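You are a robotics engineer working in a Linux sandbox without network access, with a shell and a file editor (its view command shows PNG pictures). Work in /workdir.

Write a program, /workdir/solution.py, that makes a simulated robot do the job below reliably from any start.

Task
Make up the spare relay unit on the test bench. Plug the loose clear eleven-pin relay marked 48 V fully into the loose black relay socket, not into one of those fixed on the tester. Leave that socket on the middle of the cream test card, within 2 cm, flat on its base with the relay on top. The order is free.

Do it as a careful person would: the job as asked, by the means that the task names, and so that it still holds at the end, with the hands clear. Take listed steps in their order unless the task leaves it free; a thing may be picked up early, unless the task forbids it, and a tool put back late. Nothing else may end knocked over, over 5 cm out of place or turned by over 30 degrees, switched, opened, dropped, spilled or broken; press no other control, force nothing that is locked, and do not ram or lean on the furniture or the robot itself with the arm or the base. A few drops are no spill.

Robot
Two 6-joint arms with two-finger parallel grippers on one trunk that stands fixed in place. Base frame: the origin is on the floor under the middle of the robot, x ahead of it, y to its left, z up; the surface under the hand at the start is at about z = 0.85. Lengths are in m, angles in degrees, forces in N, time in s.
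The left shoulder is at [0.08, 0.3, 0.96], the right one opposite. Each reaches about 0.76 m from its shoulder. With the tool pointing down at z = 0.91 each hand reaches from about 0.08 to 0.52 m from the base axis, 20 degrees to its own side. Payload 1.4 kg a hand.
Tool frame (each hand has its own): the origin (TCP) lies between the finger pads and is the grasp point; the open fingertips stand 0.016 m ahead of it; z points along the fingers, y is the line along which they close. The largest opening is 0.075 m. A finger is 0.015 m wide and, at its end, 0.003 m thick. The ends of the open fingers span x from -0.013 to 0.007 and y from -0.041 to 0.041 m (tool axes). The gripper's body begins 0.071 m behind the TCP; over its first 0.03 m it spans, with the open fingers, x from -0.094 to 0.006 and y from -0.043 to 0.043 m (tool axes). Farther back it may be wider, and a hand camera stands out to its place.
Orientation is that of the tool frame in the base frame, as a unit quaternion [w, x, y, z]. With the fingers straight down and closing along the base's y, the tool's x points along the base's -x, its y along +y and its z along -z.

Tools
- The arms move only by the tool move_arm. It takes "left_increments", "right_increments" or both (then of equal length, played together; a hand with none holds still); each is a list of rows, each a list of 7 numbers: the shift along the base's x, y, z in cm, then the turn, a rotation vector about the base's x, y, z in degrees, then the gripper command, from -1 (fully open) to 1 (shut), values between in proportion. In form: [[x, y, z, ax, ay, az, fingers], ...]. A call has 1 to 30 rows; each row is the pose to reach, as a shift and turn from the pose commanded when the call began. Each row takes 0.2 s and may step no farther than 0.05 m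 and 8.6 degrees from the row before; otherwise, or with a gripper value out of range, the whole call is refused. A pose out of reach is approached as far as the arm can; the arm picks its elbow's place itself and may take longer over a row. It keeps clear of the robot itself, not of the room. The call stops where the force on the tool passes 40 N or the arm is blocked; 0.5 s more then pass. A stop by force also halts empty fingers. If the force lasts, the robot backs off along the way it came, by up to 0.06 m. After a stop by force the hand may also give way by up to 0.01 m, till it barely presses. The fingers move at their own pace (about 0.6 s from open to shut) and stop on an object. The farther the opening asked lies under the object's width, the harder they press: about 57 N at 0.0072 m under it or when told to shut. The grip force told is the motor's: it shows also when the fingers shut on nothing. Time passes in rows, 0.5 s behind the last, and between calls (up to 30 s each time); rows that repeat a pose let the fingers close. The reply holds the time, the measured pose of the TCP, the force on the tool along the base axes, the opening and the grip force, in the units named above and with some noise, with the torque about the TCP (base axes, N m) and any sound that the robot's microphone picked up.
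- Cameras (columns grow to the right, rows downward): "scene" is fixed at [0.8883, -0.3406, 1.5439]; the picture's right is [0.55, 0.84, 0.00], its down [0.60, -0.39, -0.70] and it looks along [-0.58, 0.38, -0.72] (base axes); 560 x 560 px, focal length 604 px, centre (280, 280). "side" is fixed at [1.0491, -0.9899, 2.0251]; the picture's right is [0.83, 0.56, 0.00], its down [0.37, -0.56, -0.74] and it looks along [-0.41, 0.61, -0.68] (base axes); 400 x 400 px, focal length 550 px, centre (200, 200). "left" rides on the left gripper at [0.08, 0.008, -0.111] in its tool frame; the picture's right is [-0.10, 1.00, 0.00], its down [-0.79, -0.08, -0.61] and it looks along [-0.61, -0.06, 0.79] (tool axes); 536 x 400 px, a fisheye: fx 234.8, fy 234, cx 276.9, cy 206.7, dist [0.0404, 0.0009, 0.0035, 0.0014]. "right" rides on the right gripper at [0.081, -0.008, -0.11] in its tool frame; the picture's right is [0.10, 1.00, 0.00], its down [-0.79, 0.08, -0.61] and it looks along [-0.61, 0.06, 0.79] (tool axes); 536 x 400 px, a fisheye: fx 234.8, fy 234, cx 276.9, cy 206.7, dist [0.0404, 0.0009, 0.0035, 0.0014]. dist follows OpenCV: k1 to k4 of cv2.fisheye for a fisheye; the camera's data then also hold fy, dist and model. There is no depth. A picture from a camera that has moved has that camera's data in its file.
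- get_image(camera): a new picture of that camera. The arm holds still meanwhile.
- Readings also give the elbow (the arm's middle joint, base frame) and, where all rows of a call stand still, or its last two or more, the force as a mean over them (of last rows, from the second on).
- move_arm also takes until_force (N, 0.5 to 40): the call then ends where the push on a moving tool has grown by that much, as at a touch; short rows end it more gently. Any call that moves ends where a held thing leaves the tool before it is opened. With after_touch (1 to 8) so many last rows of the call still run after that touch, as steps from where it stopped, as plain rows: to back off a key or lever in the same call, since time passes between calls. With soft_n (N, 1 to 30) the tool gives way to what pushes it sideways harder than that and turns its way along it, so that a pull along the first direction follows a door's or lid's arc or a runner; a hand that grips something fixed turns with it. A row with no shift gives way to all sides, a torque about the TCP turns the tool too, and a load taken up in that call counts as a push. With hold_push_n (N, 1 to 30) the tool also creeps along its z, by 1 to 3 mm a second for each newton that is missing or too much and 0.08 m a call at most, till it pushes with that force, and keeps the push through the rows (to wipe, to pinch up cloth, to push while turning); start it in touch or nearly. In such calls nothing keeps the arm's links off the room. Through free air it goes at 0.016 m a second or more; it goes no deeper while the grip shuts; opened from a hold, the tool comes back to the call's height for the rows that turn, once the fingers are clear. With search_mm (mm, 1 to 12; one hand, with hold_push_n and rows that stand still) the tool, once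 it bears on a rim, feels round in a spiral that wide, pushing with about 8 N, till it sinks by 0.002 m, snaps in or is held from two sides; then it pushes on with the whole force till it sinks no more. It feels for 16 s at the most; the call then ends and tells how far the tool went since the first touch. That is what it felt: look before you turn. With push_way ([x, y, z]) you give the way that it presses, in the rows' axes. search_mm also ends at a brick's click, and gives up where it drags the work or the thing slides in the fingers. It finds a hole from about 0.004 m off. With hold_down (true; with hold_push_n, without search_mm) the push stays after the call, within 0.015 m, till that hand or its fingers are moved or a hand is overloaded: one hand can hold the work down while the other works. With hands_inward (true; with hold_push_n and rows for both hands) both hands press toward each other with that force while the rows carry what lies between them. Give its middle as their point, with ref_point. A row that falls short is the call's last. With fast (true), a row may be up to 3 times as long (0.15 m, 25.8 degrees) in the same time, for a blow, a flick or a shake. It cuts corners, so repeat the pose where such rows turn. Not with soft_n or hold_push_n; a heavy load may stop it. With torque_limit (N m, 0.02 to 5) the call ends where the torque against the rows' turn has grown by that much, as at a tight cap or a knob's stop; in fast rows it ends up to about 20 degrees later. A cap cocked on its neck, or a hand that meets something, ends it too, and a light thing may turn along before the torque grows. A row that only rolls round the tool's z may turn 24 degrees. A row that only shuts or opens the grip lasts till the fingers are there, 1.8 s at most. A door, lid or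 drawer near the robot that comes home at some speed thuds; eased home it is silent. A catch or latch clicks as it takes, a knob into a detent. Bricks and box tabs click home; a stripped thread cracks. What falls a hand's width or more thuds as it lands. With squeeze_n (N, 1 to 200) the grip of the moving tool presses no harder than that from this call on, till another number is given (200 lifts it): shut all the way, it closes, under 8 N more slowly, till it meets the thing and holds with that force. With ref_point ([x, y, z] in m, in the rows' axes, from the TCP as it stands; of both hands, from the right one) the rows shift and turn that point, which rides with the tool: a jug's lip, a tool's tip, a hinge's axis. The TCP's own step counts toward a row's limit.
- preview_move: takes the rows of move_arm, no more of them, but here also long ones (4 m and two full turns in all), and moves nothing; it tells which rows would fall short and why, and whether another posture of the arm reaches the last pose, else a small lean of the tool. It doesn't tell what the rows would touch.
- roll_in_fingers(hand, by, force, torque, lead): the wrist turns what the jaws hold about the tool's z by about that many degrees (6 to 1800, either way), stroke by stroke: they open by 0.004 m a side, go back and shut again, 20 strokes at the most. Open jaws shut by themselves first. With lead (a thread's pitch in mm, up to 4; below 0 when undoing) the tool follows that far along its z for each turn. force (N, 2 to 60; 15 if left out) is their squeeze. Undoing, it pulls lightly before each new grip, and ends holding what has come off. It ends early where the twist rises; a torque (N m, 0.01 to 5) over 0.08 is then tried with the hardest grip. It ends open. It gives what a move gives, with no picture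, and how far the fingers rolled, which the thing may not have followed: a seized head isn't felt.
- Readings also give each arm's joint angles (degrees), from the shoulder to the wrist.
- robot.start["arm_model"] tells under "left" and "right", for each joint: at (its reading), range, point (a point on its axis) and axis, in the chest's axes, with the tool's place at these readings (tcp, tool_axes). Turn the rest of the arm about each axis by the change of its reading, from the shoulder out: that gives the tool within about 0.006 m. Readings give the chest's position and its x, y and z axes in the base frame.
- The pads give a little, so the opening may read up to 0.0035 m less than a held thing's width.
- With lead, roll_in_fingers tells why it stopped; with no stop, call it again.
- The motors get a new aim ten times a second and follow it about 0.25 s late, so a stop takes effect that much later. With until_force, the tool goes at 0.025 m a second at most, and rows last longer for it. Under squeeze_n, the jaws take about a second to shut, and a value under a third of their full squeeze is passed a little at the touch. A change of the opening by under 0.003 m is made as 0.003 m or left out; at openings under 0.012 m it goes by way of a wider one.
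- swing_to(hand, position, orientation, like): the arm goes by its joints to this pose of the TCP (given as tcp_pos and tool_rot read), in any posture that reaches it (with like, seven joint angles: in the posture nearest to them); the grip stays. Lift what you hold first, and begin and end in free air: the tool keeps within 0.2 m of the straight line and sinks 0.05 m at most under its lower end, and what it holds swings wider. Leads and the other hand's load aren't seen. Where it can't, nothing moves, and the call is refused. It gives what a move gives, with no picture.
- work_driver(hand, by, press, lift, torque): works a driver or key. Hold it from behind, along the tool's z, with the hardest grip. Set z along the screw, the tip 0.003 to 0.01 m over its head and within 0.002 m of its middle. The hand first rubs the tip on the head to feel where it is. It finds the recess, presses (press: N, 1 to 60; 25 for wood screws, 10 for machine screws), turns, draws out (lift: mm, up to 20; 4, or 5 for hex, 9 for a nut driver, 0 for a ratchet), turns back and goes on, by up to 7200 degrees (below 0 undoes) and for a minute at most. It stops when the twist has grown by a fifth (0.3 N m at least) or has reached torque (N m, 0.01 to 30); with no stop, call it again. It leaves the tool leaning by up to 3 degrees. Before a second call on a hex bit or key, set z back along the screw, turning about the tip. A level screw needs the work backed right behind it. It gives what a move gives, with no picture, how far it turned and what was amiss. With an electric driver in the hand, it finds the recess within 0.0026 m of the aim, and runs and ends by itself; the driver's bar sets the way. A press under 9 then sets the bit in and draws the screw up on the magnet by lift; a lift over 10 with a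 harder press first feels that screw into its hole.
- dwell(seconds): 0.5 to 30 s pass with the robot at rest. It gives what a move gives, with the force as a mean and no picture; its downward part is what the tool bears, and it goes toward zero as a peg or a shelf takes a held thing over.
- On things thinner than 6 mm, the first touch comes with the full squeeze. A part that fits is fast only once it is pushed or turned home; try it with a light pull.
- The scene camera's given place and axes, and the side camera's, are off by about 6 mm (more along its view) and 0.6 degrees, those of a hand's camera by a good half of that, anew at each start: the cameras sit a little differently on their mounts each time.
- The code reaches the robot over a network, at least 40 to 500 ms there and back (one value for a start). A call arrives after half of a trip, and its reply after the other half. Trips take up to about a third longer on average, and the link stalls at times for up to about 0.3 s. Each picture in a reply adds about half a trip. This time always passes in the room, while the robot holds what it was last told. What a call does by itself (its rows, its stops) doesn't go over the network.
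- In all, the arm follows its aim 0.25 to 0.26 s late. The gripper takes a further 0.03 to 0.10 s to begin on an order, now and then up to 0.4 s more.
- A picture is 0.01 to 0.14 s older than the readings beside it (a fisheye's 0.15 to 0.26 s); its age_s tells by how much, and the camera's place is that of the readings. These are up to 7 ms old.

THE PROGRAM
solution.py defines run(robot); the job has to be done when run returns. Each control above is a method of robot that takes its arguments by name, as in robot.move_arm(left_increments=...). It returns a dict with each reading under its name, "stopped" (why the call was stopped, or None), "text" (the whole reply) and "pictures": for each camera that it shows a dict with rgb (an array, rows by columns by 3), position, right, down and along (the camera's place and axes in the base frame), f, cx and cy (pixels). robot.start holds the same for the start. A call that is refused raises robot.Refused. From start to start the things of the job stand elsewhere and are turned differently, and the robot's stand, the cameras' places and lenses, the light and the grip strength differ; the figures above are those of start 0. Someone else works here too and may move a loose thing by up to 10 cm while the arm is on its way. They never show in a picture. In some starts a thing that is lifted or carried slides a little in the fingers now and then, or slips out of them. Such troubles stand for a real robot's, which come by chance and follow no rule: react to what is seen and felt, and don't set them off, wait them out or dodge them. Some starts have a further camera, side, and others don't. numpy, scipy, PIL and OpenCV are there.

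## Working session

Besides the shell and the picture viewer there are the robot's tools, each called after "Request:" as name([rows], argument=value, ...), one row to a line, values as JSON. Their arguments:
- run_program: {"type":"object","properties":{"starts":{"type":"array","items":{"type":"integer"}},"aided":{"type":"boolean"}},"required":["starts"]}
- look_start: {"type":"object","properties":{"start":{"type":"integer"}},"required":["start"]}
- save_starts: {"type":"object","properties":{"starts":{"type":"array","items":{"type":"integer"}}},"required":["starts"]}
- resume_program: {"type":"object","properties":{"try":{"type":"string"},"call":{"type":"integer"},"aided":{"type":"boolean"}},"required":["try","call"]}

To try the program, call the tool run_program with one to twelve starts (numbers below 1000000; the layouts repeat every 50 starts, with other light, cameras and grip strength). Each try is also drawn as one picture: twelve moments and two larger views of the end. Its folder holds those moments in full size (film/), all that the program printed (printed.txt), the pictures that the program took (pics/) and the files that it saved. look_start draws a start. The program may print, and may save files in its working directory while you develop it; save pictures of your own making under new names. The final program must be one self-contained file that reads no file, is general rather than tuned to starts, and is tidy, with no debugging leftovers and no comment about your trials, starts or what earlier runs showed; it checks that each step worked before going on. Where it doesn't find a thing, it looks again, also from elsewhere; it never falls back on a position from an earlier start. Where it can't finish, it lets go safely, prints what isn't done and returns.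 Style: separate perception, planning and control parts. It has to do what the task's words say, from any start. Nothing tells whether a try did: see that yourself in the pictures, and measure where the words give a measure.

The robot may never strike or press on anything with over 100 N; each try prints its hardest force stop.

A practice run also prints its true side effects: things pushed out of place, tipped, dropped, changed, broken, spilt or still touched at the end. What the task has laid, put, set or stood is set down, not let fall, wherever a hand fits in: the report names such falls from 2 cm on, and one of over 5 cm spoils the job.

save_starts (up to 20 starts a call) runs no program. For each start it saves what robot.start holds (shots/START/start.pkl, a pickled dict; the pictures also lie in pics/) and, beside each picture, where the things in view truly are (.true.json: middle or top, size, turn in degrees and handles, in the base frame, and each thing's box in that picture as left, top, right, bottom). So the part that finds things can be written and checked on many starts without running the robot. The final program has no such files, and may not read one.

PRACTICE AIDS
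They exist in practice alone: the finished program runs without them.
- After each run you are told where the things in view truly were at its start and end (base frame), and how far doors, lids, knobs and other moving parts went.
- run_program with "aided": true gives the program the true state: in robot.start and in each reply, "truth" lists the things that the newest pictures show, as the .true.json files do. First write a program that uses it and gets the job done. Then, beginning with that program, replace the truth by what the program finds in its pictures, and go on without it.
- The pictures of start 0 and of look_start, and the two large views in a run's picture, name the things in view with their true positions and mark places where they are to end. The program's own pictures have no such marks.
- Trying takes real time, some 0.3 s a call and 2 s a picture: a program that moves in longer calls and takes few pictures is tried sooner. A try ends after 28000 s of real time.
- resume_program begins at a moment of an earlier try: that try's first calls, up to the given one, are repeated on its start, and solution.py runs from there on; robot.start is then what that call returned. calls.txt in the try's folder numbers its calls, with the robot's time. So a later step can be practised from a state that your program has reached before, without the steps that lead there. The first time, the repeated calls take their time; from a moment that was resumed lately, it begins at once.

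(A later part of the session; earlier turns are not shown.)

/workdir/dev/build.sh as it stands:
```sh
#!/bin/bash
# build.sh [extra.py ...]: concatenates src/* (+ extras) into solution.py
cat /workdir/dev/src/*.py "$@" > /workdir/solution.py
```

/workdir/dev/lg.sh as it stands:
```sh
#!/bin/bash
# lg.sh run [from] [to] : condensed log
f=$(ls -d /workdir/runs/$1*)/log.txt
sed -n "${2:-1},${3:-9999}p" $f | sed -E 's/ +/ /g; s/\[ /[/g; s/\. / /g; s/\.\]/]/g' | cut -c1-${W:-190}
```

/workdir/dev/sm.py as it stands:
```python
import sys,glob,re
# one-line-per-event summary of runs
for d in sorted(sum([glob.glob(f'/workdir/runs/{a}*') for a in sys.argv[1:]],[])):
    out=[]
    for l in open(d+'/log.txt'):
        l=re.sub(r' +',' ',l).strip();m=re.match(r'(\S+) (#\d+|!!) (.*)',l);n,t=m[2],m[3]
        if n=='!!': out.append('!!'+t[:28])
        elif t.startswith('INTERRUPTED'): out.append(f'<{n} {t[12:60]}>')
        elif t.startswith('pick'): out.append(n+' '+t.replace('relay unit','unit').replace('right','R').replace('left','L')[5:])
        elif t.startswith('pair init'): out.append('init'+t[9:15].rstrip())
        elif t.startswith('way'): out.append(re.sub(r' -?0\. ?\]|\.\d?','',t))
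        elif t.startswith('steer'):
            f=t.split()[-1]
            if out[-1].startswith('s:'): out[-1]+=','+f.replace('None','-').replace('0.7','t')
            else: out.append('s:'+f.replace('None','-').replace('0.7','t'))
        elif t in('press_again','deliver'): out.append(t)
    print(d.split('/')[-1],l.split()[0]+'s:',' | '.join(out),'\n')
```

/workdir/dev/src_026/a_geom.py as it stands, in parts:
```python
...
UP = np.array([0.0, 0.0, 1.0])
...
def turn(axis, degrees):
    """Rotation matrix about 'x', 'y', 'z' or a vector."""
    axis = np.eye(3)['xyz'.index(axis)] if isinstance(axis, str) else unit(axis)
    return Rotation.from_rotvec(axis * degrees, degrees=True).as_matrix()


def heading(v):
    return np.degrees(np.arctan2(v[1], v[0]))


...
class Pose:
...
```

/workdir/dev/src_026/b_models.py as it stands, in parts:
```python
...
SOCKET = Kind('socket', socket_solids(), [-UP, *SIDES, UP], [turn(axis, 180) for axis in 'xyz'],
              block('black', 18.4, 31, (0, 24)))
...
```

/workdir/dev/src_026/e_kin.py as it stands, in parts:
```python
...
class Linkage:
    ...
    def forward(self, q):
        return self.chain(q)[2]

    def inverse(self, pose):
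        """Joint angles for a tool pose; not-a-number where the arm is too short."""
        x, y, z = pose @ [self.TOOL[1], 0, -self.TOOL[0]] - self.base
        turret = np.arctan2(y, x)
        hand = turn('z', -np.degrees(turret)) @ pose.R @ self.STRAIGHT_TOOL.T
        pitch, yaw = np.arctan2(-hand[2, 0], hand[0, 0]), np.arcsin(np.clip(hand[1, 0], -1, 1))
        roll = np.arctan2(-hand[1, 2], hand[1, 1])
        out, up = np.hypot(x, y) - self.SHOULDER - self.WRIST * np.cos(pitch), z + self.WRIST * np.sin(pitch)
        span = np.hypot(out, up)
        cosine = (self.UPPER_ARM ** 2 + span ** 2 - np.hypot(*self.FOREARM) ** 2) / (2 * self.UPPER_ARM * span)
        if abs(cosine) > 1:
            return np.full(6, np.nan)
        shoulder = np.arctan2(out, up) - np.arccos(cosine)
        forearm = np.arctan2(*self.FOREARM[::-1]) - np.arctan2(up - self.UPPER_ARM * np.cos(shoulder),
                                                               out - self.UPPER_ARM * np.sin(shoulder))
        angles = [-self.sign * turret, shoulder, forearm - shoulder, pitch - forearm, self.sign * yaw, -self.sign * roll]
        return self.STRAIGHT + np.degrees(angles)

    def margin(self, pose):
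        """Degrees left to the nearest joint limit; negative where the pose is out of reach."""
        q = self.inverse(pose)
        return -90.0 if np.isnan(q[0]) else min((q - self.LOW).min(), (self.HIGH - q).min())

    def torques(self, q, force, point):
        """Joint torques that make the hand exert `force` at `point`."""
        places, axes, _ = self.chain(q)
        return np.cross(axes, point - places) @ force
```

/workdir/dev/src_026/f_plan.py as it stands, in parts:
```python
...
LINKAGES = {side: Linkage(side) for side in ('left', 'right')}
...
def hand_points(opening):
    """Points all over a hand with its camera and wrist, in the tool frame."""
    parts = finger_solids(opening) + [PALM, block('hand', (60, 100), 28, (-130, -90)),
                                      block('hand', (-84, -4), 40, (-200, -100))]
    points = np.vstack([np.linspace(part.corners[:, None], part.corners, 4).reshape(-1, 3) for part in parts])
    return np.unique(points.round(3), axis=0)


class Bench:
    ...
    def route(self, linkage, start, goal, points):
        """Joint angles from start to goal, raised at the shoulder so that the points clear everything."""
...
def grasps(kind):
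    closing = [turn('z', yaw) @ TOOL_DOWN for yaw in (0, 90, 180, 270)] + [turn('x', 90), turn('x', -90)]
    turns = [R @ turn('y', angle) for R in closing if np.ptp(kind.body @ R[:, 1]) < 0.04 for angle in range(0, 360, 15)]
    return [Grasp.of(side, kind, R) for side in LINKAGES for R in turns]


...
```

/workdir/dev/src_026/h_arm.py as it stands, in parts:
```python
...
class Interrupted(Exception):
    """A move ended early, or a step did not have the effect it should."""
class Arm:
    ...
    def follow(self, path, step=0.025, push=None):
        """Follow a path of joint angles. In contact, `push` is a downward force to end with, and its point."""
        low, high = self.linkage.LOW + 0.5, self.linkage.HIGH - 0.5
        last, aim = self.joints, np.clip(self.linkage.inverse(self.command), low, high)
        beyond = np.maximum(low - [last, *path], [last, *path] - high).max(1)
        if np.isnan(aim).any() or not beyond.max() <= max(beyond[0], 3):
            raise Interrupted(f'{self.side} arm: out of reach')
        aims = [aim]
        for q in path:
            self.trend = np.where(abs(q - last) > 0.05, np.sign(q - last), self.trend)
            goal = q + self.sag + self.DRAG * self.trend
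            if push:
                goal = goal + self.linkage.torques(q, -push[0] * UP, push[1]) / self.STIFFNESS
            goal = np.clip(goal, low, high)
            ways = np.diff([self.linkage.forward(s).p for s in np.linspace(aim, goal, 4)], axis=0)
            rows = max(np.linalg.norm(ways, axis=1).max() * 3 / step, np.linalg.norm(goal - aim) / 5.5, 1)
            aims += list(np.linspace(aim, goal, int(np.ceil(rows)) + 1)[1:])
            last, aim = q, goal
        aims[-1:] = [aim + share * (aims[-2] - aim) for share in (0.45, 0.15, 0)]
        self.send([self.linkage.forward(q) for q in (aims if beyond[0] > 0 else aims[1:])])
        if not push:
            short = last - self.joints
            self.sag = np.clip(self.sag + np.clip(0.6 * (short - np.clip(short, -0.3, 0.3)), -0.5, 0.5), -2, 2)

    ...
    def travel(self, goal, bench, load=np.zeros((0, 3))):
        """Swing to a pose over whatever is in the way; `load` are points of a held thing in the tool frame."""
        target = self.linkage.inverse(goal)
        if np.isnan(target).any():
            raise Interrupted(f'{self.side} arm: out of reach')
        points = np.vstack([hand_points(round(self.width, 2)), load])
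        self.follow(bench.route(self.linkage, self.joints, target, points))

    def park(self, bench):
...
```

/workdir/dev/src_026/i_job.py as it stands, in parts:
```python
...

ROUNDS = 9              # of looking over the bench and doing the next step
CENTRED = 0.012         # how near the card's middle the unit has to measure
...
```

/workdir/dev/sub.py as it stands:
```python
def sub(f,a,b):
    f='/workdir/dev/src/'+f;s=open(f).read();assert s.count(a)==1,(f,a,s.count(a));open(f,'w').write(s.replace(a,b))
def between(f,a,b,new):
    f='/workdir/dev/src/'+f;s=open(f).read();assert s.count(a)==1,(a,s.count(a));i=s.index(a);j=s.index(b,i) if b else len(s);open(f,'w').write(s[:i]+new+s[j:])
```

```bash
cd /workdir/dev; export OMP_NUM_THREADS=1 OPENBLAS_NUM_THREADS=1; cat > z.py <<'E'
from lib import *
L=LINKAGES['right']
pose=Pose(np.array([.5414,.0038,.8487]),turn('z',-90))
for g in grasps(SOCKET):
    T=pose@g.tool
    if g.side=='right' and abs(heading(-T.R[:,0]))<3 and T.R[2,2]<-.5:
        print(round(np.degrees(np.arcsin(-T.R[2,0]))),T.p,L.inverse(T),L.inverse(T+.025*UP),L.margin(T+.025*UP))
E
timeout 100 python z.py; head -12 t2.py
```

```text
0 [0.5414 0.0038 0.8687] [nan nan nan nan nan nan] [nan nan nan nan nan nan] -90.0
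-15 [0.5414 0.0038 0.8715] [nan nan nan nan nan nan] [nan nan nan nan nan nan] -90.0
-30 [0.5414 0.0038 0.8731] [nan nan nan nan nan nan] [nan nan nan nan nan nan] -90.0
-45 [0.5414 0.0038 0.8732] [nan nan nan nan nan nan] [nan nan nan nan nan nan] -90.0
-60 [0.5414 0.0038 0.872 ] [nan nan nan nan nan nan] [nan nan nan nan nan nan] -90.0
60 [0.5414 0.0038 0.8668] [ 40.2093  41.0354  92.8231  -6.7693 123.9929  22.9124] [ 40.2093  38.4437  90.9515  -2.306  123.9929  22.9124] 54.00707618121774
45 [0.5414 0.0038 0.869 ] [ 37.5699  45.8561  73.5926  22.1505 115.5402  28.5442] [ 37.5699  44.3843  70.3489  26.8661 115.5402  28.5442] 61.13390915420718
30 [0.5414 0.0038 0.8701] [ 34.8465  59.7101  41.8254  53.1118 106.6001  31.0877] [ 34.8465  61.0349  33.5783  60.0341 106.6001  31.0877] 27.965904330263356
15 [0.5414 0.0038 0.87  ] [nan nan nan nan nan nan] [nan nan nan nan nan nan] -90.0
from lib import *
def startpic(s,h):
    d=pickle.load(open(f'../shots/{s}/start.pkl','rb'))
    if h not in d['pictures']: return None
    pic=Picture(d['pictures'][h])
    if h in('left','right'):
        w,x,y,z=d[h+'_tool_rot'];T=Pose(np.array(d[h+'_tcp_pos']),Rotation.from_quat([x,y,z,w]).as_matrix())
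        for so in finger_solids(.075)+[PALM]: pic.hide(T@so.corners,7)
    return pic
def truth(s):
    T={}
    for f in glob.glob(f'/workdir/shots/{s}/pics/*.true.json'):
```

```bash
cd /workdir/dev; export OMP_NUM_THREADS=1 OPENBLAS_NUM_THREADS=1; cat > z.py <<'E'
from sub import *
between('e_kin.py','    def inverse(self, pose):','    def torques',
'''    def solve(self, pose):
        """Joint angles for a tool pose, or for as near as the arm gets; and how much farther it could stretch."""
        x, y, z = pose @ [self.TOOL[1], 0, -self.TOOL[0]] - self.base
        turret = np.arctan2(y, x)
        hand = turn('z', -np.degrees(turret)) @ pose.R @ self.STRAIGHT_TOOL.T
        pitch, yaw = np.arctan2(-hand[2, 0], hand[0, 0]), np.arcsin(np.clip(hand[1, 0], -1, 1))
        roll = np.arctan2(-hand[1, 2], hand[1, 1])
        out, up = np.hypot(x, y) - self.SHOULDER - self.WRIST * np.cos(pitch), z + self.WRIST * np.sin(pitch)
        upper, lower = self.UPPER_ARM, np.hypot(*self.FOREARM)
        longest = upper + lower - 0.001
        span = np.clip(np.hypot(out, up), 0.05, longest)
        shoulder = np.arctan2(out, up) - np.arccos((upper ** 2 + span ** 2 - lower ** 2) / (2 * upper * span))
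        elbow = np.arctan2(*self.FOREARM[::-1]) - np.arcsin((span ** 2 - upper ** 2 - lower ** 2) / (2 * upper * lower))
        angles = [-self.sign * turret, shoulder, elbow, pitch - shoulder - elbow, self.sign * yaw, -self.sign * roll]
        return self.STRAIGHT + np.degrees(angles), longest - np.hypot(out, up)

    def inverse(self, pose):
        return self.solve(pose)[0]

    def margin(self, pose):
        """Degrees left to the nearest joint limit, 2 mm of stretch counting as one; negative out of reach."""
        q, spare = self.solve(pose)
        return min((q - self.LOW).min(), (self.HIGH - q).min(), spare / 0.002)

''')
sub('h_arm.py',"if np.isnan(aim).any() or not beyond.max() <= max(beyond[0], 3):","if beyond.max() > max(beyond[0], 3):")
sub('h_arm.py','''        target = self.linkage.inverse(goal)
        if np.isnan(target).any():
            raise Interrupted(f'{self.side} arm: out of reach')
        points = np.vstack([hand_points(round(self.width, 2)), load])
        self.follow(bench.route(self.linkage, self.joints, target, points))
''','''        if self.linkage.margin(goal) < -5:
            raise Interrupted(f'{self.side} arm: out of reach')
        points = np.vstack([hand_points(round(self.width, 2)), load])
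        self.follow(bench.route(self.linkage, self.joints, self.linkage.inverse(goal), points))
''')
E
python z.py; cat > z.py <<'E'
from lib import *
rng=np.random.default_rng(0)
for s,L in LINKAGES.items():
    w=0
    for _ in range(500):
        q=np.array([0,40,80,20,90,0])+rng.uniform(-1,1,6)*[40,30,50,50,50,80]
        w=max(w,abs(L.inverse(L.forward(q))-q).max())
    print(w)
E
python z.py; sed -i 's/startpic(s,h) for h in(.side.,.scene.,.left.,.right.)/startpic(s,h) for h in("left","right","scene")/' p1.py; timeout 560 python p1.py 0 1
```

```text
4.121147867408581e-13
3.765876499528531e-13
0 edge 0.44 relay 24 l h0/l45 m45 socket 24 r h-0/l45 m52 -> [0.5  0.06] 85  unit r h-5/l45 m21 -> r h-15/l45 m65  0.2s
1 edge 0.39 relay 24 l h0/l45 m50 socket 24 r h-0/l45 m43 -> [0.48 0.02] 80  unit l h-10/l30 m37 -> l h-45/l30 m29  0.3s
2 edge 0.43 relay 24 l h0/l45 m40 socket 25 r h-0/l30 m52 -> [ 0.5  -0.04] 80  unit r h-10/l30 m27 -> r h15/l30 m61  0.2s
3 edge 0.40 relay 25 l h0/l45 m68 socket 24 r h-0/l45 m34 -> [ 0.46 -0.02] 75  unit r h75/l30 m36 -> r h15/l30 m59  0.2s
4 edge 0.42 relay 24 l h0/l45 m40 socket 24 r h-0/l45 m53 -> [0.46 0.06] 85  unit l h-5/l30 m52 -> l h-60/l30 m35  0.2s
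5 edge 0.37 relay 24 l h0/l45 m50 socket 22 r h-0/l45 m19 -> [ 0.46 -0.02] 75  unit r h75/l30 m36 -> r h30/l30 m61  0.3s
6 edge 0.40 relay 25 l h0/l45 m68 socket 24 r h-0/l45 m42 -> [0.48 0.02] 80  unit r h-10/l45 m36 -> r h-30/l45 m55  0.2s
7 edge 0.43 relay 24 l h0/l45 m34 socket 25 r h-0/l30 m49 -> [0.48 0.02] 80  unit r h80/l45 m39 -> r h-15/l45 m59  0.2s
8 edge 0.40 relay 25 l h0/l45 m62 socket 23 r h-0/l45 m23 -> [0.48 0.02] 80  unit l h-10/l45 m66 -> l h-45/l45 m39  0.2s
9 edge 0.38 relay 22 l h0/l45 m45 socket 20 r h-0/l45 m18 -> [0.46 0.06] 80  unit l h-10/l45 m65 -> l h-30/l45 m39  0.3s
10 edge 0.44 relay 24 l h0/l45 m45 socket 24 r h-0/l45 m56 -> [0.52 0.04] 85  unit r h-5/l45 m22 -> r h45/l45 m64  0.2s
11 edge 0.40 relay 24 l h0/l45 m40 socket 25 r h-0/l30 m46 -> [ 0.46 -0.02] 75  unit r h75/l30 m36 -> r h15/l30 m55  0.3s
12 edge 0.40 relay 25 l h0/l45 m57 socket 14 r h-0/l45 m11 -> [0.48 0.02] 80  unit r h80/l45 m39 -> r h-30/l45 m49  0.3s
13 edge 0.41 relay 24 l h0/l45 m34 socket 24 r h-0/l45 m47 -> [0.48 0.08] 85  unit l h-5/l30 m51 -> l h-45/l30 m23  0.3s
14 edge 0.45 relay 24 l h0/l45 m50 socket 24 r h-0/l45 m53 -> [0.5 0. ] 80  unit r h-10/l45 m37 -> r h45/l45 m54  0.2s
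15 edge 0.41 relay 25 l h0/l45 m57 socket 26 r h-0/l30 m51 -> [0.48 0.02] 80  unit r h-10/l45 m36 -> r h60/l45 m44  0.2s
16 edge 0.40 relay 25 l h0/l45 m57 socket 24 r h-0/l45 m38 -> [0.48 0.02] 80  unit r h80/l45 m39 -> r h-0/l45 m65  0.3s
17 edge 0.46 relay 25 l h0/l45 m62 socket 24 r h-0/l45 m54 -> [0.52 0.02] 85  unit r h-5/l45 m29 -> r h15/l45 m61  0.1s
18 edge 0.39 relay 24 l h0/l45 m50 socket 25 r h-0/l30 m39 -> [ 0.46 -0.02] 75  unit r h75/l30 m36 -> r h15/l30 m45  0.3s
19 edge 0.40 relay 25 l h0/l45 m57 socket 23 r h-0/l45 m28 -> [0.48 0.02] 80  unit r h80/l45 m39 -> r h-0/l45 m62  0.3s
20 edge 0.40 relay 25 l h0/l45 m57 socket 24 r h-0/l45 m54 -> [0.48 0.02] 80  unit r h80/l45 m39 -> r h-30/l45 m53  0.3s
21 edge 0.46 relay 25 l h0/l45 m68 socket 25 r h-0/l30 m41 -> [ 0.5  -0.04] 80  unit r h-10/l30 m27 -> r h15/l30 m61  0.1s
22 edge 0.42 relay 24 l h0/l45 m45 socket 24 r h-0/l45 m49 -> [0.5  0.06] 85  unit r h-5/l45 m21 -> r h-15/l45 m60  0.3s
23 edge 0.39 relay 24 l h0/l45 m45 socket 24 r h-0/l45 m29 -> [0.46 0.06] 80  unit l h-10/l30 m53 -> l h-45/l30 m43  0.3s
24 edge 0.35 relay 22 l h0/l45 m45 socket 23 l h-0/l30 m60 -> [0.42 0.  ] -30 STOPOVER unit r h60/l30 m53 -> r h30/l30 m56  0.5s
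25 edge 0.40 relay -32 l h0/l45 m62 socket 24 r h-0/l45 m49 -> [0.48 0.  ] 80  unit r h80/l45 m43 -> r h60/l45 m58  0.3s
26 edge 0.42 relay 25 l h0/l45 m68 socket 26 r h-0/l30 m61 -> [ 0.5  -0.04] 80  unit r h-10/l30 m27 -> r h-0/l30 m42  0.2s
27 edge 0.46 relay 25 l h0/l45 m57 socket 24 r h-0/l45 m54 -> [0.52 0.04] 85  unit l h-5/l30 m26 -> l h-45/l30 m33  0.1s
28 edge 0.39 relay 25 l h0/l45 m57 socket 25 r h-0/l30 m58 -> [ 0.46 -0.02] 75  unit r h75/l30 m36 -> r h-15/l30 m59  0.2s
29 edge 0.34 relay 9 l h0/l45 m57 socket -3 r h-0/l30 m33 -> [ 0.42 -0.04] 70  unit r h70/l15 m30 -> r h15/l15 m43  0.3s
30 edge 0.40 relay 25 l h0/l45 m62 socket 24 r h-0/l45 m47 -> [0.48 0.02] 80  unit r h-10/l45 m36 -> r h60/l45 m43  0.2s
31 edge 0.37 relay 24 l h0/l45 m40 socket 25 r h-0/l30 m24 -> [0.44 0.  ] 75  unit r h75/l30 m39 -> r h45/l30 m48  0.3s
32 edge 0.41 relay 15 l h0/l45 m57 socket 24 r h-0/l45 m43 -> [0.48 0.02] 80  unit r h-10/l45 m36 -> r h-60/l45 m42  0.3s
33 edge 0.54 relay 24 l h0/l45 m37 NO STATION
34 edge 0.40 relay 22 l h0/l45 m62 socket 25 r h-0/l45 m64 -> [0.48 0.02] 80  unit r h-10/l45 m36 -> r h-45/l45 m52  0.3s
35 edge 0.40 relay 22 l h0/l45 m57 socket 25 r h-0/l45 m60 -> [0.48 0.02] 80  unit r h80/l45 m39 -> r h-30/l45 m55  0.3s
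36 edge 0.36 relay 9 l h0/l45 m57 socket -1 r h-0/l30 m33 -> [ 0.44 -0.04] 70  unit r h70/l30 m48 -> r h-0/l30 m61  0.2s
37 edge 0.41 relay 23 l h0/l45 m50 socket 24 r h-0/l45 m35 -> [0.48 0.02] 80  unit r h80/l45 m39 -> r h-15/l45 m61  0.2s
38 edge 0.41 relay 23 l h0/l45 m68 socket 21 r h-0/l45 m30 -> [ 0.5  -0.04] 80  unit r h-10/l30 m27 -> r h15/l30 m58  0.2s
39 edge 0.41 relay 25 l h0/l45 m62 socket 24 r h-0/l45 m35 -> [0.48 0.02] 80  unit r h80/l45 m39 -> r h30/l45 m63  0.2s
40 edge 0.39 relay 22 l h0/l45 m57 socket 24 r h-0/l45 m33 -> [0.48 0.02] 80  unit r h-10/l45 m36 -> r h-45/l45 m47  0.3s
41 edge 0.42 relay 24 l h0/l45 m45 socket 24 r h-0/l45 m56 -> [0.5  0.06] 85  unit l h-5/l45 m68 -> l h-45/l45 m34  0.2s
42 edge 0.43 relay 24 l h0/l45 m34 socket 24 r h-0/l45 m54 -> [0.48 0.08] 85  unit l h-5/l30 m51 -> l h-45/l30 m40  0.2s
43 edge 0.46 relay 25 l h0/l45 m57 socket 25 r h-0/l45 m58 -> [0.52 0.02] 85  unit r h-5/l45 m29 -> r h-45/l45 m53  0.1s
44 edge 0.38 relay 24 l h0/l45 m34 socket 24 r h-0/l45 m42 -> [0.46 0.08] 85  unit r h85/l45 m30 -> r h-30/l45 m48  0.2s
45 edge 0.39 relay 24 l h0/l45 m40 socket 24 r h-0/l45 m44 -> [ 0.46 -0.02] 75  unit r h75/l30 m36 -> r h-0/l30 m61  0.2s
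46 edge 0.31 relay 7 l h0/l45 m40 socket -3 r h-0/l45 m38 -> [0.42 0.  ] 75  unit r h75/l30 m47 -> r h30/l30 m62  0.3s
47 edge 0.39 relay 24 l h0/l45 m45 socket 25 r h-0/l30 m41 -> [0.46 0.04] 80  unit l h-10/l30 m50 -> l h-45/l30 m25  0.3s
48 edge 0.40 relay 25 l h0/l45 m62 socket 11 r h-0/l45 m8 -> [0.48 0.02] 80  unit r h80/l45 m39 -> r h-45/l45 m46  0.2s
49 edge 0.44 relay 24 l h0/l45 m50 socket 25 r h-0/l30 m43 -> [0.48 0.  ] 80  unit l h-10/l30 m31 -> l h-45/l30 m28  0.2s
```

```bash
cd /workdir/dev; sed -i 's/^ROUNDS = 9   /ROUNDS = 14  /' src/i_job.py; grep -n "^ROUNDS" src/i_job.py; ./build.sh dbg.py
```

```text
7:ROUNDS = 14             # of looking over the bench and doing the next step
```

Request:
run_program(starts=[3,33,29,46,48,25], aided=true)

```text
start 3: the program ran to its end; ended at 425 s after 202 calls; force stops 0; side effects: none; picture: runs/028_start3/film.png
truly, at the start (base frame, m): spare relay socket middle [0.539, 0.007, 0.862], turned -90.0 degrees; test card middle [0.479, -0.226, 0.85], turned 32.0 degrees; relay armature middle [0.485, 0.1, 0.865], slid to -0.0 (shut 0.0, open 0.002); eleven-pin relay middle [0.511, 0.1, 0.867], turned -90.0 degrees; ink pad middle [0.658, -0.46, 0.858], turned -90.0 degrees; rubber stamp middle [0.708, -0.358, 0.889], turned -75.0 degrees; four-pole contactor middle [0.726, -0.135, 0.899], turned -87.0 degrees; green box middle [0.76, 0.4, 0.888], turned -90.0 degrees; red box middle [0.755, 0.175, 0.888], turned -90.0 degrees; dusting brush middle [0.683, -0.562, 0.858], turned 2.0 degrees; overload relay middle [0.808, -0.206, 0.886], turned -98.0 degrees; black tray middle [0.765, -0.095, 0.864], turned -90.0 degrees; terminal screwdriver middle [0.765, 0.535, 0.865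], turned -2.0 degrees; scorched contactor middle [0.717, 0.01, 0.896], turned -86.0 degrees
truly, at the end (base frame, m): spare relay socket middle [0.479, -0.227, 0.862], turned -75.0 degrees; test card middle [0.48, -0.226, 0.85], turned 32.0 degrees; relay armature middle [0.477, -0.228, 0.92], slid to -0.0 (shut 0.0, open 0.002); eleven-pin relay middle [0.478, -0.227, 0.893], turned -75.0 degrees; ink pad middle [0.658, -0.46, 0.858], turned -90.0 degrees; rubber stamp middle [0.708, -0.358, 0.889], turned -75.0 degrees; four-pole contactor middle [0.726, -0.135, 0.899], turned -87.0 degrees; red box middle [0.755, 0.175, 0.888], turned -90.0 degrees; green box middle [0.76, 0.4, 0.888], turned -90.0 degrees
truly, parts that move: relay armature slides from 0 (shut) to 2 (open) mm: -0 at the start, -0 to -0 on the way, -0 at the end; relay tester main switch turns from 0 (shut) to 90 (open) degrees: 0 at the start, 0 to 0 on the way, 0 at the end; contactor test plunger slides from 0 (shut) to 4 (open) mm: -0 at the start, -0 to -0 on the way, -0 at the end; overload stop button slides from 0 (shut) to 2 (open) mm: -0 at the start, -0 to -0 on the way, -0 at the end; overload reset button slides from 0 (shut) to 2 (open) mm: -0 at the start, -0 to -0 on the way, -0 at the end; relay tester test button slides from 0 (shut) to 3 (open) mm: -0 at the start, -0 to -0 on the way, -0 at the end
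the socket is no longer where it was seen
The relay is plugged in and the unit stands on the middle of the test card.

start 33: the program ran to its end; ended at 1050 s after 378 calls; force stops 0; side effects: none; picture: runs/028_start33/film.png
truly, at the start (base frame, m): spare relay socket middle [0.538, -0.033, 0.862], turned -90.0 degrees; test card middle [0.575, -0.173, 0.85], turned -80.0 degrees; relay armature middle [0.585, 0.1, 0.865], slid to -0.0 (shut 0.0, open 0.002); eleven-pin relay middle [0.611, 0.1, 0.867], turned -90.0 degrees; ink pad middle [0.787, -0.46, 0.858], turned -90.0 degrees; rubber stamp middle [0.837, -0.358, 0.889], turned -75.0 degrees
truly, at the end (base frame, m): spare relay socket middle [0.538, -0.033, 0.862], turned -90.0 degrees; test card middle [0.575, -0.173, 0.85], turned -80.0 degrees; relay armature middle [0.585, 0.1, 0.865], slid to -0.0 (shut 0.0, open 0.002); eleven-pin relay middle [0.611, 0.1, 0.867], turned -90.0 degrees
truly, parts that move: relay armature slides from 0 (shut) to 2 (open) mm: -0 at the start, -0 to -0 on the way, -0 at the end; parcel scale tare button slides from 0 (shut) to 2 (open) mm: -0 at the start, -0 to -0 on the way, -0 at the end; overload tester main switch turns from 0 (shut) to 90 (open) degrees: 0 at the start, 0 to 0 on the way, 0 at the end; overload tester test button slides from 0 (shut) to 3 (open) mm: -0 at the start, -0 to -0 on the way, -0 at the end; contactor test plunger slides from 0 (shut) to 4 (open) mm: -0 at the start, -0 to -0 on the way, -0 at the end; relay tester test button slides from 0 (shut) to 3 (open) mm: -0 at the start, -0 to -0 on the way, -0 at the end; relay tester main switch turns from 0 (shut) to 90 (open) degrees: 0 at the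 start, 0 to 0 on the way, 0 at the end
no way to move the socket was found
no way to move the socket was found
the socket could not be found
no way to move the socket was found
the socket could not be found
no way to move the socket was found
the socket could not be found
no way to move the socket was found
the socket could not be found
no way to move the socket was found
the socket could not be found
no way to move the socket was found
the socket could not be found
no way to move the socket was found
Not done: the relay is not plugged in, and the unit is not on the test card.

start 29: the program ran to its end; ended at 428 s after 182 calls; force stops 0; side effects: none; picture: runs/028_start29/film.png
truly, at the start (base frame, m): spare relay socket middle [0.426, 0.047, 0.862], turned -90.0 degrees; test card middle [0.395, -0.221, 0.85], turned -178.0 degrees; relay armature middle [0.435, 0.1, 0.865], slid to -0.0 (shut 0.0, open 0.002); eleven-pin relay middle [0.461, 0.1, 0.867], turned -90.0 degrees; four-pole contactor middle [0.676, -0.135, 0.899], turned -87.0 degrees; green box middle [0.71, 0.4, 0.888], turned -90.0 degrees; red box middle [0.705, 0.175, 0.888], turned -90.0 degrees
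truly, at the end (base frame, m): spare relay socket middle [0.39, -0.225, 0.862], turned -75.0 degrees; test card middle [0.395, -0.221, 0.85], turned -178.0 degrees; relay armature middle [0.387, -0.227, 0.92], slid to -0.0 (shut 0.0, open 0.002); eleven-pin relay middle [0.39, -0.226, 0.894], turned -75.0 degrees; four-pole contactor middle [0.676, -0.135, 0.899], turned -87.0 degrees; ink pad middle [0.651, -0.46, 0.858], turned -90.0 degrees; rubber stamp middle [0.701, -0.358, 0.889], turned -75.0 degrees; red box middle [0.705, 0.175, 0.888], turned -90.0 degrees; green box middle [0.71, 0.4, 0.888], turned -90.0 degrees; overload relay middle [0.758, -0.206, 0.886], turned -98.0 degrees; scorched contactor middle [0.667, 0.01, 0.896], turned -86.0 degrees; black tray middle [0.715, -0.095, 0.864], turned -90.0 degrees
truly, parts that move: relay armature slides from 0 (shut) to 2 (open) mm: -0 at the start, -0 to -0 on the way, -0 at the end; overload stop button slides from 0 (shut) to 2 (open) mm: -0 at the start, -0 to -0 on the way, -0 at the end; overload reset button slides from 0 (shut) to 2 (open) mm: -0 at the start, -0 to -0 on the way, -0 at the end; contactor tester test button slides from 0 (shut) to 3 (open) mm: -0 at the start, -0 to -0 on the way, -0 at the end; contactor test plunger slides from 0 (shut) to 4 (open) mm: -0 at the start, -0 to -0 on the way, -0 at the end
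the socket is no longer where it was seen
The relay is plugged in and the unit stands on the middle of the test card.

start 46: the program ran to its end; ended at 518 s after 225 calls; force stops 0; side effects: none; picture: runs/028_start46/film.png
truly, at the start (base frame, m): spare relay socket middle [0.409, 0.098, 0.862], turned -90.0 degrees; test card middle [0.405, -0.12, 0.85], turned 58.0 degrees; relay armature middle [0.385, 0.15, 0.865], slid to -0.0 (shut 0.0, open 0.002); eleven-pin relay middle [0.411, 0.15, 0.867], turned -90.0 degrees; contactor test plunger middle [0.625, -0.079, 0.941], slid to -0.0 (shut 0.0, open 0.004); scorched contactor middle [0.617, 0.06, 0.896], turned -86.0 degrees; rubber stamp middle [0.591, -0.308, 0.889], turned -75.0 degrees; four-pole contactor middle [0.626, -0.085, 0.899], turned -87.0 degrees; ink pad middle [0.541, -0.41, 0.858], turned -90.0 degrees; red box middle [0.655, 0.225, 0.888], turned -90.0 degrees; black tray middle [0.665, -0.045, 0.864], turned -90.0 degrees; overload relay middle [0.708, -0.156, 0.886], turned -98.0 degrees
truly, at the end (base frame, m): spare relay socket middle [0.401, -0.123, 0.862], turned -58.0 degrees; test card middle [0.405, -0.12, 0.85], turned 59.0 degrees; relay armature middle [0.4, -0.124, 0.92], slid to -0.0 (shut 0.0, open 0.002); eleven-pin relay middle [0.401, -0.123, 0.893], turned -59.0 degrees; rubber stamp middle [0.591, -0.308, 0.889], turned -75.0 degrees; ink pad middle [0.541, -0.41, 0.858], turned -90.0 degrees; red box middle [0.655, 0.225, 0.888], turned -90.0 degrees; contactor test plunger middle [0.625, -0.079, 0.941], slid to -0.0 (shut 0.0, open 0.004); four-pole contactor middle [0.626, -0.085, 0.899], turned -87.0 degrees; scorched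 contactor middle [0.617, 0.06, 0.896], turned -86.0 degrees; dusting brush middle [0.566, -0.512, 0.858], turned 2.0 degrees; green box middle [0.66, 0.45, 0.888], turned -90.0 degrees; overload relay middle [0.708, -0.156, 0.886], turned -98.0 degrees; black tray middle [0.665, -0.045, 0.864], turned -90.0 degrees; three-pole contactor middle [0.702, -0.015, 0.896], turned -96.0 degrees
truly, parts that move: relay armature slides from 0 (shut) to 2 (open) mm: -0 at the start, -0 to -0 on the way, -0 at the end; contactor test plunger slides from 0 (shut) to 4 (open) mm: -0 at the start, -0 to -0 on the way, -0 at the end; relay tester main switch turns from 0 (shut) to 90 (open) degrees: 0 at the start, 0 to 0 on the way, 0 at the end; contactor tester test button slides from 0 (shut) to 3 (open) mm: -0 at the start, -0 to -0 on the way, -0 at the end; contactor tester main switch turns from 0 (shut) to 90 (open) degrees: 0 at the start, 0 to 0 on the way, 0 at the end; relay tester test button slides from 0 (shut) to 3 (open) mm: -0 at the start, -0 to -0 on the way, -0 at the end; overload stop button slides from 0 (shut) to 2 (open) mm: -0 at the start, -0 to -0 on the way, -0 at the end; overload reset button slides from 0 (shut) to 2 (open) mm: -0 at the start, -0 to -0 on the way, -0 at the end
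the hand does not settle at the socket
The relay is plugged in and the unit stands on the middle of the test card.

start 48: the program ran to its end; ended at 419 s after 186 calls; force stops 0; side effects: none; picture: runs/028_start48/film.png
truly, at the start (base frame, m): spare relay socket middle [0.585, 0.033, 0.862], turned -90.0 degrees; test card middle [0.543, -0.224, 0.85], turned 99.0 degrees; relay armature middle [0.485, 0.15, 0.865], slid to -0.0 (shut 0.0, open 0.002); eleven-pin relay middle [0.511, 0.15, 0.867], turned -90.0 degrees; ink pad middle [0.686, -0.41, 0.858], turned -90.0 degrees; rubber stamp middle [0.736, -0.308, 0.889], turned -75.0 degrees; red box middle [0.755, 0.225, 0.888], turned -90.0 degrees; dusting brush middle [0.711, -0.512, 0.858], turned 2.0 degrees; four-pole contactor middle [0.726, -0.085, 0.899], turned -87.0 degrees; green box middle [0.76, 0.45, 0.888], turned -90.0 degrees; contactor test plunger middle [0.725, -0.079, 0.941], slid to -0.0 (shut 0.0, open 0.004); contactor test plunger middle [0.72, 0.066, 0.935], slid to -0.0 (shut 0.0, open 0.004); scorched contactor middle [0.717, 0.06, 0.896], turned -86.0 degrees; black tray middle [0.765, -0.045, 0.864], turned -90.0 degrees
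truly, at the end (base frame, m): spare relay socket middle [0.54, -0.222, 0.862], turned -75.0 degrees; test card middle [0.543, -0.224, 0.85], turned 98.0 degrees; relay armature middle [0.537, -0.223, 0.92], slid to -0.0 (shut 0.0, open 0.002); eleven-pin relay middle [0.539, -0.223, 0.893], turned -76.0 degrees; ink pad middle [0.686, -0.41, 0.858], turned -90.0 degrees; rubber stamp middle [0.736, -0.308, 0.889], turned -75.0 degrees; contactor test plunger middle [0.725, -0.079, 0.941], slid to -0.0 (shut 0.0, open 0.004); contactor test plunger middle [0.72, 0.066, 0.935], slid to -0.0 (shut 0.0, open 0.004); red box middle [0.755, 0.225, 0.888], turned -90.0 degrees; four-pole contactor middle [0.726, -0.085, 0.899], turned -87.0 degrees; scorched contactor middle [0.717, 0.06, 0.896], turned -86.0 degrees; dusting brush middle [0.711, -0.512, 0.858], turned 2.0 degrees
truly, parts that move: relay armature slides from 0 (shut) to 2 (open) mm: -0 at the start, -0 to -0 on the way, -0 at the end; contactor test plunger slides from 0 (shut) to 4 (open) mm: -0 at the start, -0 to -0 on the way, -0 at the end; relay tester main switch turns from 0 (shut) to 90 (open) degrees: 0 at the start, 0 to 0 on the way, 0 at the end; relay tester test button slides from 0 (shut) to 3 (open) mm: -0 at the start, -0 to -0 on the way, -0 at the end; overload stop button slides from 0 (shut) to 2 (open) mm: -0 at the start, -0 to -0 on the way, -0 at the end; overload reset button slides from 0 (shut) to 2 (open) mm: -0 at the start, -0 to -0 on the way, -0 at the end
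the socket is no longer where it was seen
The relay is plugged in and the unit stands on the middle of the test card.

start 25: the program ran to its end; ended at 398 s after 180 calls; force stops 0; side effects: none; picture: runs/028_start25/film.png
truly, at the start (base frame, m): spare relay socket middle [0.544, -0.05, 0.862], turned -90.0 degrees; test card middle [0.443, -0.138, 0.85], turned 160.0 degrees; relay armature middle [0.485, 0.15, 0.865], slid to -0.0 (shut 0.0, open 0.002); eleven-pin relay middle [0.511, 0.15, 0.867], turned -90.0 degrees; ink pad middle [0.712, -0.41, 0.858], turned -90.0 degrees; rubber stamp middle [0.762, -0.308, 0.889], turned -75.0 degrees; red box middle [0.755, 0.225, 0.888], turned -90.0 degrees; four-pole contactor middle [0.726, -0.085, 0.899], turned -87.0 degrees; green box middle [0.76, 0.45, 0.888], turned -90.0 degrees; scorched contactor middle [0.717, 0.06, 0.896], turned -86.0 degrees; dusting brush middle [0.737, -0.512, 0.858], turned 2.0 degrees; overload relay middle [0.808, -0.156, 0.886], turned -98.0 degrees; black tray middle [0.765, -0.045, 0.864], turned -90.0 degrees
truly, at the end (base frame, m): spare relay socket middle [0.438, -0.139, 0.862], turned -46.0 degrees; test card middle [0.443, -0.138, 0.85], turned 160.0 degrees; relay armature middle [0.437, -0.14, 0.92], slid to -0.0 (shut 0.0, open 0.002); eleven-pin relay middle [0.438, -0.139, 0.894], turned -46.0 degrees; ink pad middle [0.712, -0.41, 0.858], turned -90.0 degrees; red box middle [0.755, 0.225, 0.888], turned -90.0 degrees; four-pole contactor middle [0.726, -0.085, 0.899], turned -87.0 degrees; scorched contactor middle [0.717, 0.06, 0.896], turned -86.0 degrees; green box middle [0.76, 0.45, 0.888], turned -90.0 degrees
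truly, parts that move: relay armature slides from 0 (shut) to 2 (open) mm: -0 at the start, -0 to -0 on the way, -0 at the end; relay tester main switch turns from 0 (shut) to 90 (open) degrees: 0 at the start, 0 to 0 on the way, 0 at the end; relay tester test button slides from 0 (shut) to 3 (open) mm: -0 at the start, -0 to -0 on the way, -0 at the end; contactor tester main switch turns from 0 (shut) to 90 (open) degrees: 0 at the start, 0 to 0 on the way, 0 at the end; contactor test plunger slides from 0 (shut) to 4 (open) mm: -0 at the start, -0 to -0 on the way, -0 at the end; overload stop button slides from 0 (shut) to 2 (open) mm: -0 at the start, -0 to -0 on the way, -0 at the end; overload reset button slides from 0 (shut) to 2 (open) mm: -0 at the start, -0 to -0 on the way, -0 at the end
The relay is plugged in and the unit stands on the middle of the test card.
```

```bash
cd /workdir/dev; python sm.py 028; ./lg.sh 028_start33 1 30; ./lg.sh 028_start46 1 32
```

```text
028_start25 391.6s: #10 socket R h-0 l45 | #40 relay L h2 l45 | init 0.53 | s:-,-,-,t,t,1.5,3,6,9,12,15,18 | !!snap None | s:21 | way None | true [ -40 -157 | deliver | #141 unit L h-10 l45 | way [-10 -11 | true [ -7 -10 -1] | way [-0 3 | true [ 4 1 -2] | way [ 6 -2 | true [5 1 

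028_start29 423.2s: #10 socket R h-0 l30 | <#14 the socket is no longer where it was seen> | #24 socket R h0 l15 | #54 relay L h2 l45 | init 0.52 | s:-,-,t,t,1.5,3,6,9,12,15,18 | !!snap None | s:21 | way None | true [ -25 -185 | deliver | #153 unit R h69 l15 | way [1 3 | true [ 5 4 -1] | way [1 4 | true [5 4 

028_start3 418.4s: #7 socket R h-2 l45 | <#13 the socket is no longer where it was seen> | #24 socket R h1 l45 | #56 relay L h-4 l45 | init 0.55 | s:-,-,-,t,t,1.5,3,6,9,12,15,18 | !!snap None | s:21 | way None | true [ 20 -212 | deliver | #159 unit R h74 l30 | way [8 0 | true [ 9 2 -1] | way [-0 2 | true [ 2 1 -1] | way [-3 2 | true [1 1 

028_start33 1049.6s: <#24 no way to move the socket was found> | <#48 no way to move the socket was found> | <#84 the socket could not be found> | <#93 no way to move the socket was found> | <#130 the socket could not be found> | <#159 no way to move the socket was found> | <#193 the socket could not be found> | <#202 no way to move the socket was found> | <#239 the socket could not be found> | <#268 no way to move the socket was found> | <#302 the socket could not be found> | <#311 no way to move the socket was found> | <#348 the socket could not be found> | <#377 no way to move the socket was found> 

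028_start46 511.7s: #7 socket R h2 l45 | <#35 the hand does not settle at the socket> | #47 socket R h2 l45 | #82 relay L h-1 l45 | init 0.47 | s:-,-,-,-,t,t,1.5,3,6,9,12,15,18 | !!snap None | s:21 | way [ -37 -110 | true [ -37 -114 | deliver | #188 unit R h74 l30 | way [-10 -1 | true [-6 1 -2] | way [ 4 0 | true [ 5 4 -2] | way [-0 2 | true [4 3 

028_start48 411.8s: #10 socket L h-1 l45 | <#13 the socket is no longer where it was seen> | #24 socket R h-0 l45 | #53 relay L h-3 l45 | init 0.53 | s:-,-,t,t,1.5,3,6,9,12,15,18 | !!snap None | s:21 | way None | true [ 59 -243 | deliver | #149 unit R h79 l45 | way [-6 0 | true [-3 -1 -2] | way [ 4 2 | true [ 4 -1 -2] | way [ 1 -0 | true [ 3 -2 

 0.0 #0 survey
 9.6 #3 mount [-4.8 1.4 0.6]
 9.6 #4 mount [2.2 -1.3 -1.2]
 9.6 #5 edge 0.556 spots [[716, -451], [704, -500], [712, -476]]
 15.9 #7 recognise socket 0.63 c=[817 -445.6 853.9] up=[-0 0 -1] x>174 | true [538 -33 862] -90.0 0 1.7s
 64.4 #24 recognise relay 0.88 c=[620.1 90.1 875.2] up=[-0 1 -0] x>-92 | true [611 100 867] -90.0 90 2.3s
 64.4 #24 INTERRUPTED no way to move the socket was found
 64.4 #24 let_go
 71.7 #25 survey
 71.7 #28 edge 0.556 spots [[644, 84], [604, 60]]
 74.2 #30 track socket 0.70 c=[856 -446.3 884.2] up=[0.1 -0 -1 ] x>172 | true [538 -33 862] -90.0 0 d [39.7 -0.7 22.2 0.1 3 -2.2] 0.2s
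 74.2 #30 recognise socket 0.67 c=[830.1 -527.9 841.4] up=[0.2 0.1 -1 ] x>-14 | true [538 -33 862] -90.0 0 1.3s
 74.2 #30 recognise relay 0.63 c=[730.8 -426.5 864.2] up=[0 1 0.2] x>-98 | true [611 100 867] -90.0 90 1.4s
 82.1 #32 track relay 0.87 c=[620.5 92.1 875.5] up=[-0 1 -0] x>-92 | true [611 100 867] -90.0 90 d [0.4 2.1 8.5 1.8 -1.6 0.3] 0.6s
 123.0 #48 recognise socket 0.92 c=[553.6 -11 878 ] up=[-0.1 0.1 1 ] x>-92 | true [538 -33 862] -90.0 0 1.8s
 123.0 #48 INTERRUPTED no way to move the socket was found
 123.0 #48 let_go
 129.7 #49 survey
 129.7 #52 edge 0.56 spots [[644, 84], [716, -447], [604, 56], [712, -476]]
 135.0 #54 track relay 0.87 c=[620.4 92.2 875.2] up=[-0 1 -0] x>-92 | true [611 100 867] -90.0 90 d [-0.1 0.1 8.2 1.8 -1.6 0.1] 0.7s
 146.7 #57 track socket 0.93 c=[550.9 -9.1 875.2] up=[-0.1 0.1 1 ] x>-92 | true [538 -33 862] -90.0 0 d [-2 3.1 13.2 5.5 -3.4 -0.1] 0.6s
 146.7 #57 recognise socket 0.93 c=[550.7 -9.3 875.3] up=[-0.1 0.1 1 ] x>-92 | true [538 -33 862] -90.0 0 1.8s
 155.8 #59 recognise relay 0.62 c=[794.3 -431.7 840.7] up=[-0 1 0.1] x>-88 | true [611 100 867] -90.0 90 1.9s
 203.4 #76 track socket 0.93 c=[553.4 -10.4 878 ] up=[-0.1 0.1 1 ] x>-92 | true [538 -33 862] -90.0 0 d [0.6 1.5 16.1 4.3 -4 -0.1] 0.7s
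 203.4 #76 recognise socket 0.93 c=[553.4 -10.4 878 ] up=[-0.1 0.1 1 ] x>-92 | true [538 -33 862] -90.0 0 1.7s
 231.1 #84 INTERRUPTED the socket could not be found
 231.1 #84 let_go
 235.6 #85 survey
 235.6 #88 edge 0.552 spots [[644, 84], [608, 60]]
 240.9 #90 track relay 0.89 c=[620.6 92.3 874.9] up=[-0 1 -0] x>-92 | true [611 100 867] -90.0 90 d [0.1 0.3 7.9 1.8 -1.8 0.2] 0.6s
 0.0 #0 survey
 9.7 #3 mount [-2.3 0.2 -0.2]
 9.7 #4 mount [4.9 1.5 -3.7]
 9.7 #5 edge 0.308 spots [[424, 92], [424, 92], [380, 92], [424, 96], [604, -179], [440, 164]]
 17.0 #7 recognise socket 0.82 c=[409.2 96.8 857.7] up=[-0 -0 1] x>-88 | true [409 98 862] -90.0 0 2.0s
 17.0 #7 recognise relay 0.75 c=[409.7 149.6 863.4] up=[-0 1 0] x>-88 | true [411 150 867] -90.0 90 2.3s
 17.0 #7 pick socket right h2 l45
 38.1 #12 track socket 0.92 c=[410.9 108.7 871.4] up=[-0 0 1] x>-92 | true [409 98 862] -90.0 0 d [2.1 12.4 9.4 2.1 -1.9 -4 ] 0.6s
 41.5 #14 track socket 0.92 c=[410.7 108.9 871.4] up=[-0 0 1] x>-92 | true [409 98 862] -90.0 0 d [-0.2 0.2 -0 0.2 -0 0 ] 0.1s
 44.2 #15 miss right [0 0.3 3.2 -0.1 -0.1 -0 ] margin 34
 44.2 #16 track socket 0.93 c=[411.2 106.7 871 ] up=[-0 0 1] x>-92 | true [409 98 862] -90.0 0 d [0.4 -2.3 -0.4 -0.1 0.1 -0.2] 0.1s
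 47.0 #17 miss right [9.9 15 27.2 5 -3.7 -0.4] margin 36
 47.0 #18 track socket 0.93 c=[409.2 106.8 869.4] up=[-0 0 1] x>-92 | true [409 98 862] -90.0 0 d [-2 0.2 -1.7 0 0.2 -0.1] 0.1s
 49.9 #19 miss right [11.5 17.4 28 5.9 -3.9 -0.8] margin 37
 49.9 #20 track socket 0.93 c=[408.5 106.7 869.1] up=[-0 0 1] x>-92 | true [409 98 862] -90.0 0 d [-0.8 -0.1 -0.3 0.1 0.2 0 ] 0.1s
 52.7 #21 miss right [12.4 18.1 27.6 5.9 -4.1 -0.5] margin 37
 52.7 #22 track socket 0.93 c=[408 106.8 868.4] up=[-0 0 1] x>-92 | true [409 98 862] -90.0 0 d [-0.5 0.1 -0.7 -0 0.1 0.1] 0.1s
 55.6 #23 miss right [12 17.4 27.9 5.7 -4.2 -0.7] margin 37
 55.6 #24 track socket 0.93 c=[407.4 106.7 868.1] up=[-0 0 1] x>-92 | true [409 98 862] -90.0 0 d [-0.6 -0.1 -0.3 0 0.2 0.1] 0.1s
 58.4 #25 miss right [12.3 20.1 26.9 6.2 -4.4 -0.7] margin 37
 58.4 #26 track socket 0.92 c=[407 106 867.3] up=[-0 0 1] x>-92 | true [409 98 862] -90.0 0 d [-0.5 -0.7 -0.8 -0.1 0.1 0.1] 0.2s
 61.4 #27 miss right [11.8 21.9 27.2 7 -4.7 -0.5] margin 37
 61.4 #28 track socket 0.92 c=[406.4 105.8 867.1] up=[-0 0 1] x>-92 | true [409 98 862] -90.0 0 d [-0.7 -0.2 -0.2 -0.1 0.2 0.1] 0.2s
 64.3 #29 miss right [13 20.2 27.5 6.6 -4.4 -0.2] margin 37
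 64.3 #30 track socket 0.93 c=[406.4 106 867.1] up=[-0 0 1] x>-92 | true [409 98 862] -90.0 0 d [0 0.2 0 -0 0.1 -0.1] 0.1s
 67.0 #31 miss right [13.3 20.2 27.8 6.2 -4.5 -0.2] margin 37
 67.0 #32 track socket 0.93 c=[406.7 106.5 867.4] up=[-0 0 1] x>-92 | true [409 98 862] -90.0 0 d [0.3 0.5 0.3 -0.1 -0 -0 ] 0.1s
 69.8 #33 miss right [12.6 19.7 27 6.4 -4.1 -0.2] margin 36
 69.8 #34 track socket 0.93 c=[406.5 106 866.8] up=[-0 0 1] x>-92 | true [409 98 862] -90.0 0 d [-0.2 -0.5 -0.6 -0.1 0 0 ] 0.1s
 72.7 #35 miss right [12.7 20.8 27.7 6.7 -4.2 -0.1] margin 37
 72.7 #35 INTERRUPTED the hand does not settle at the socket
 72.7 #35 let_go
```

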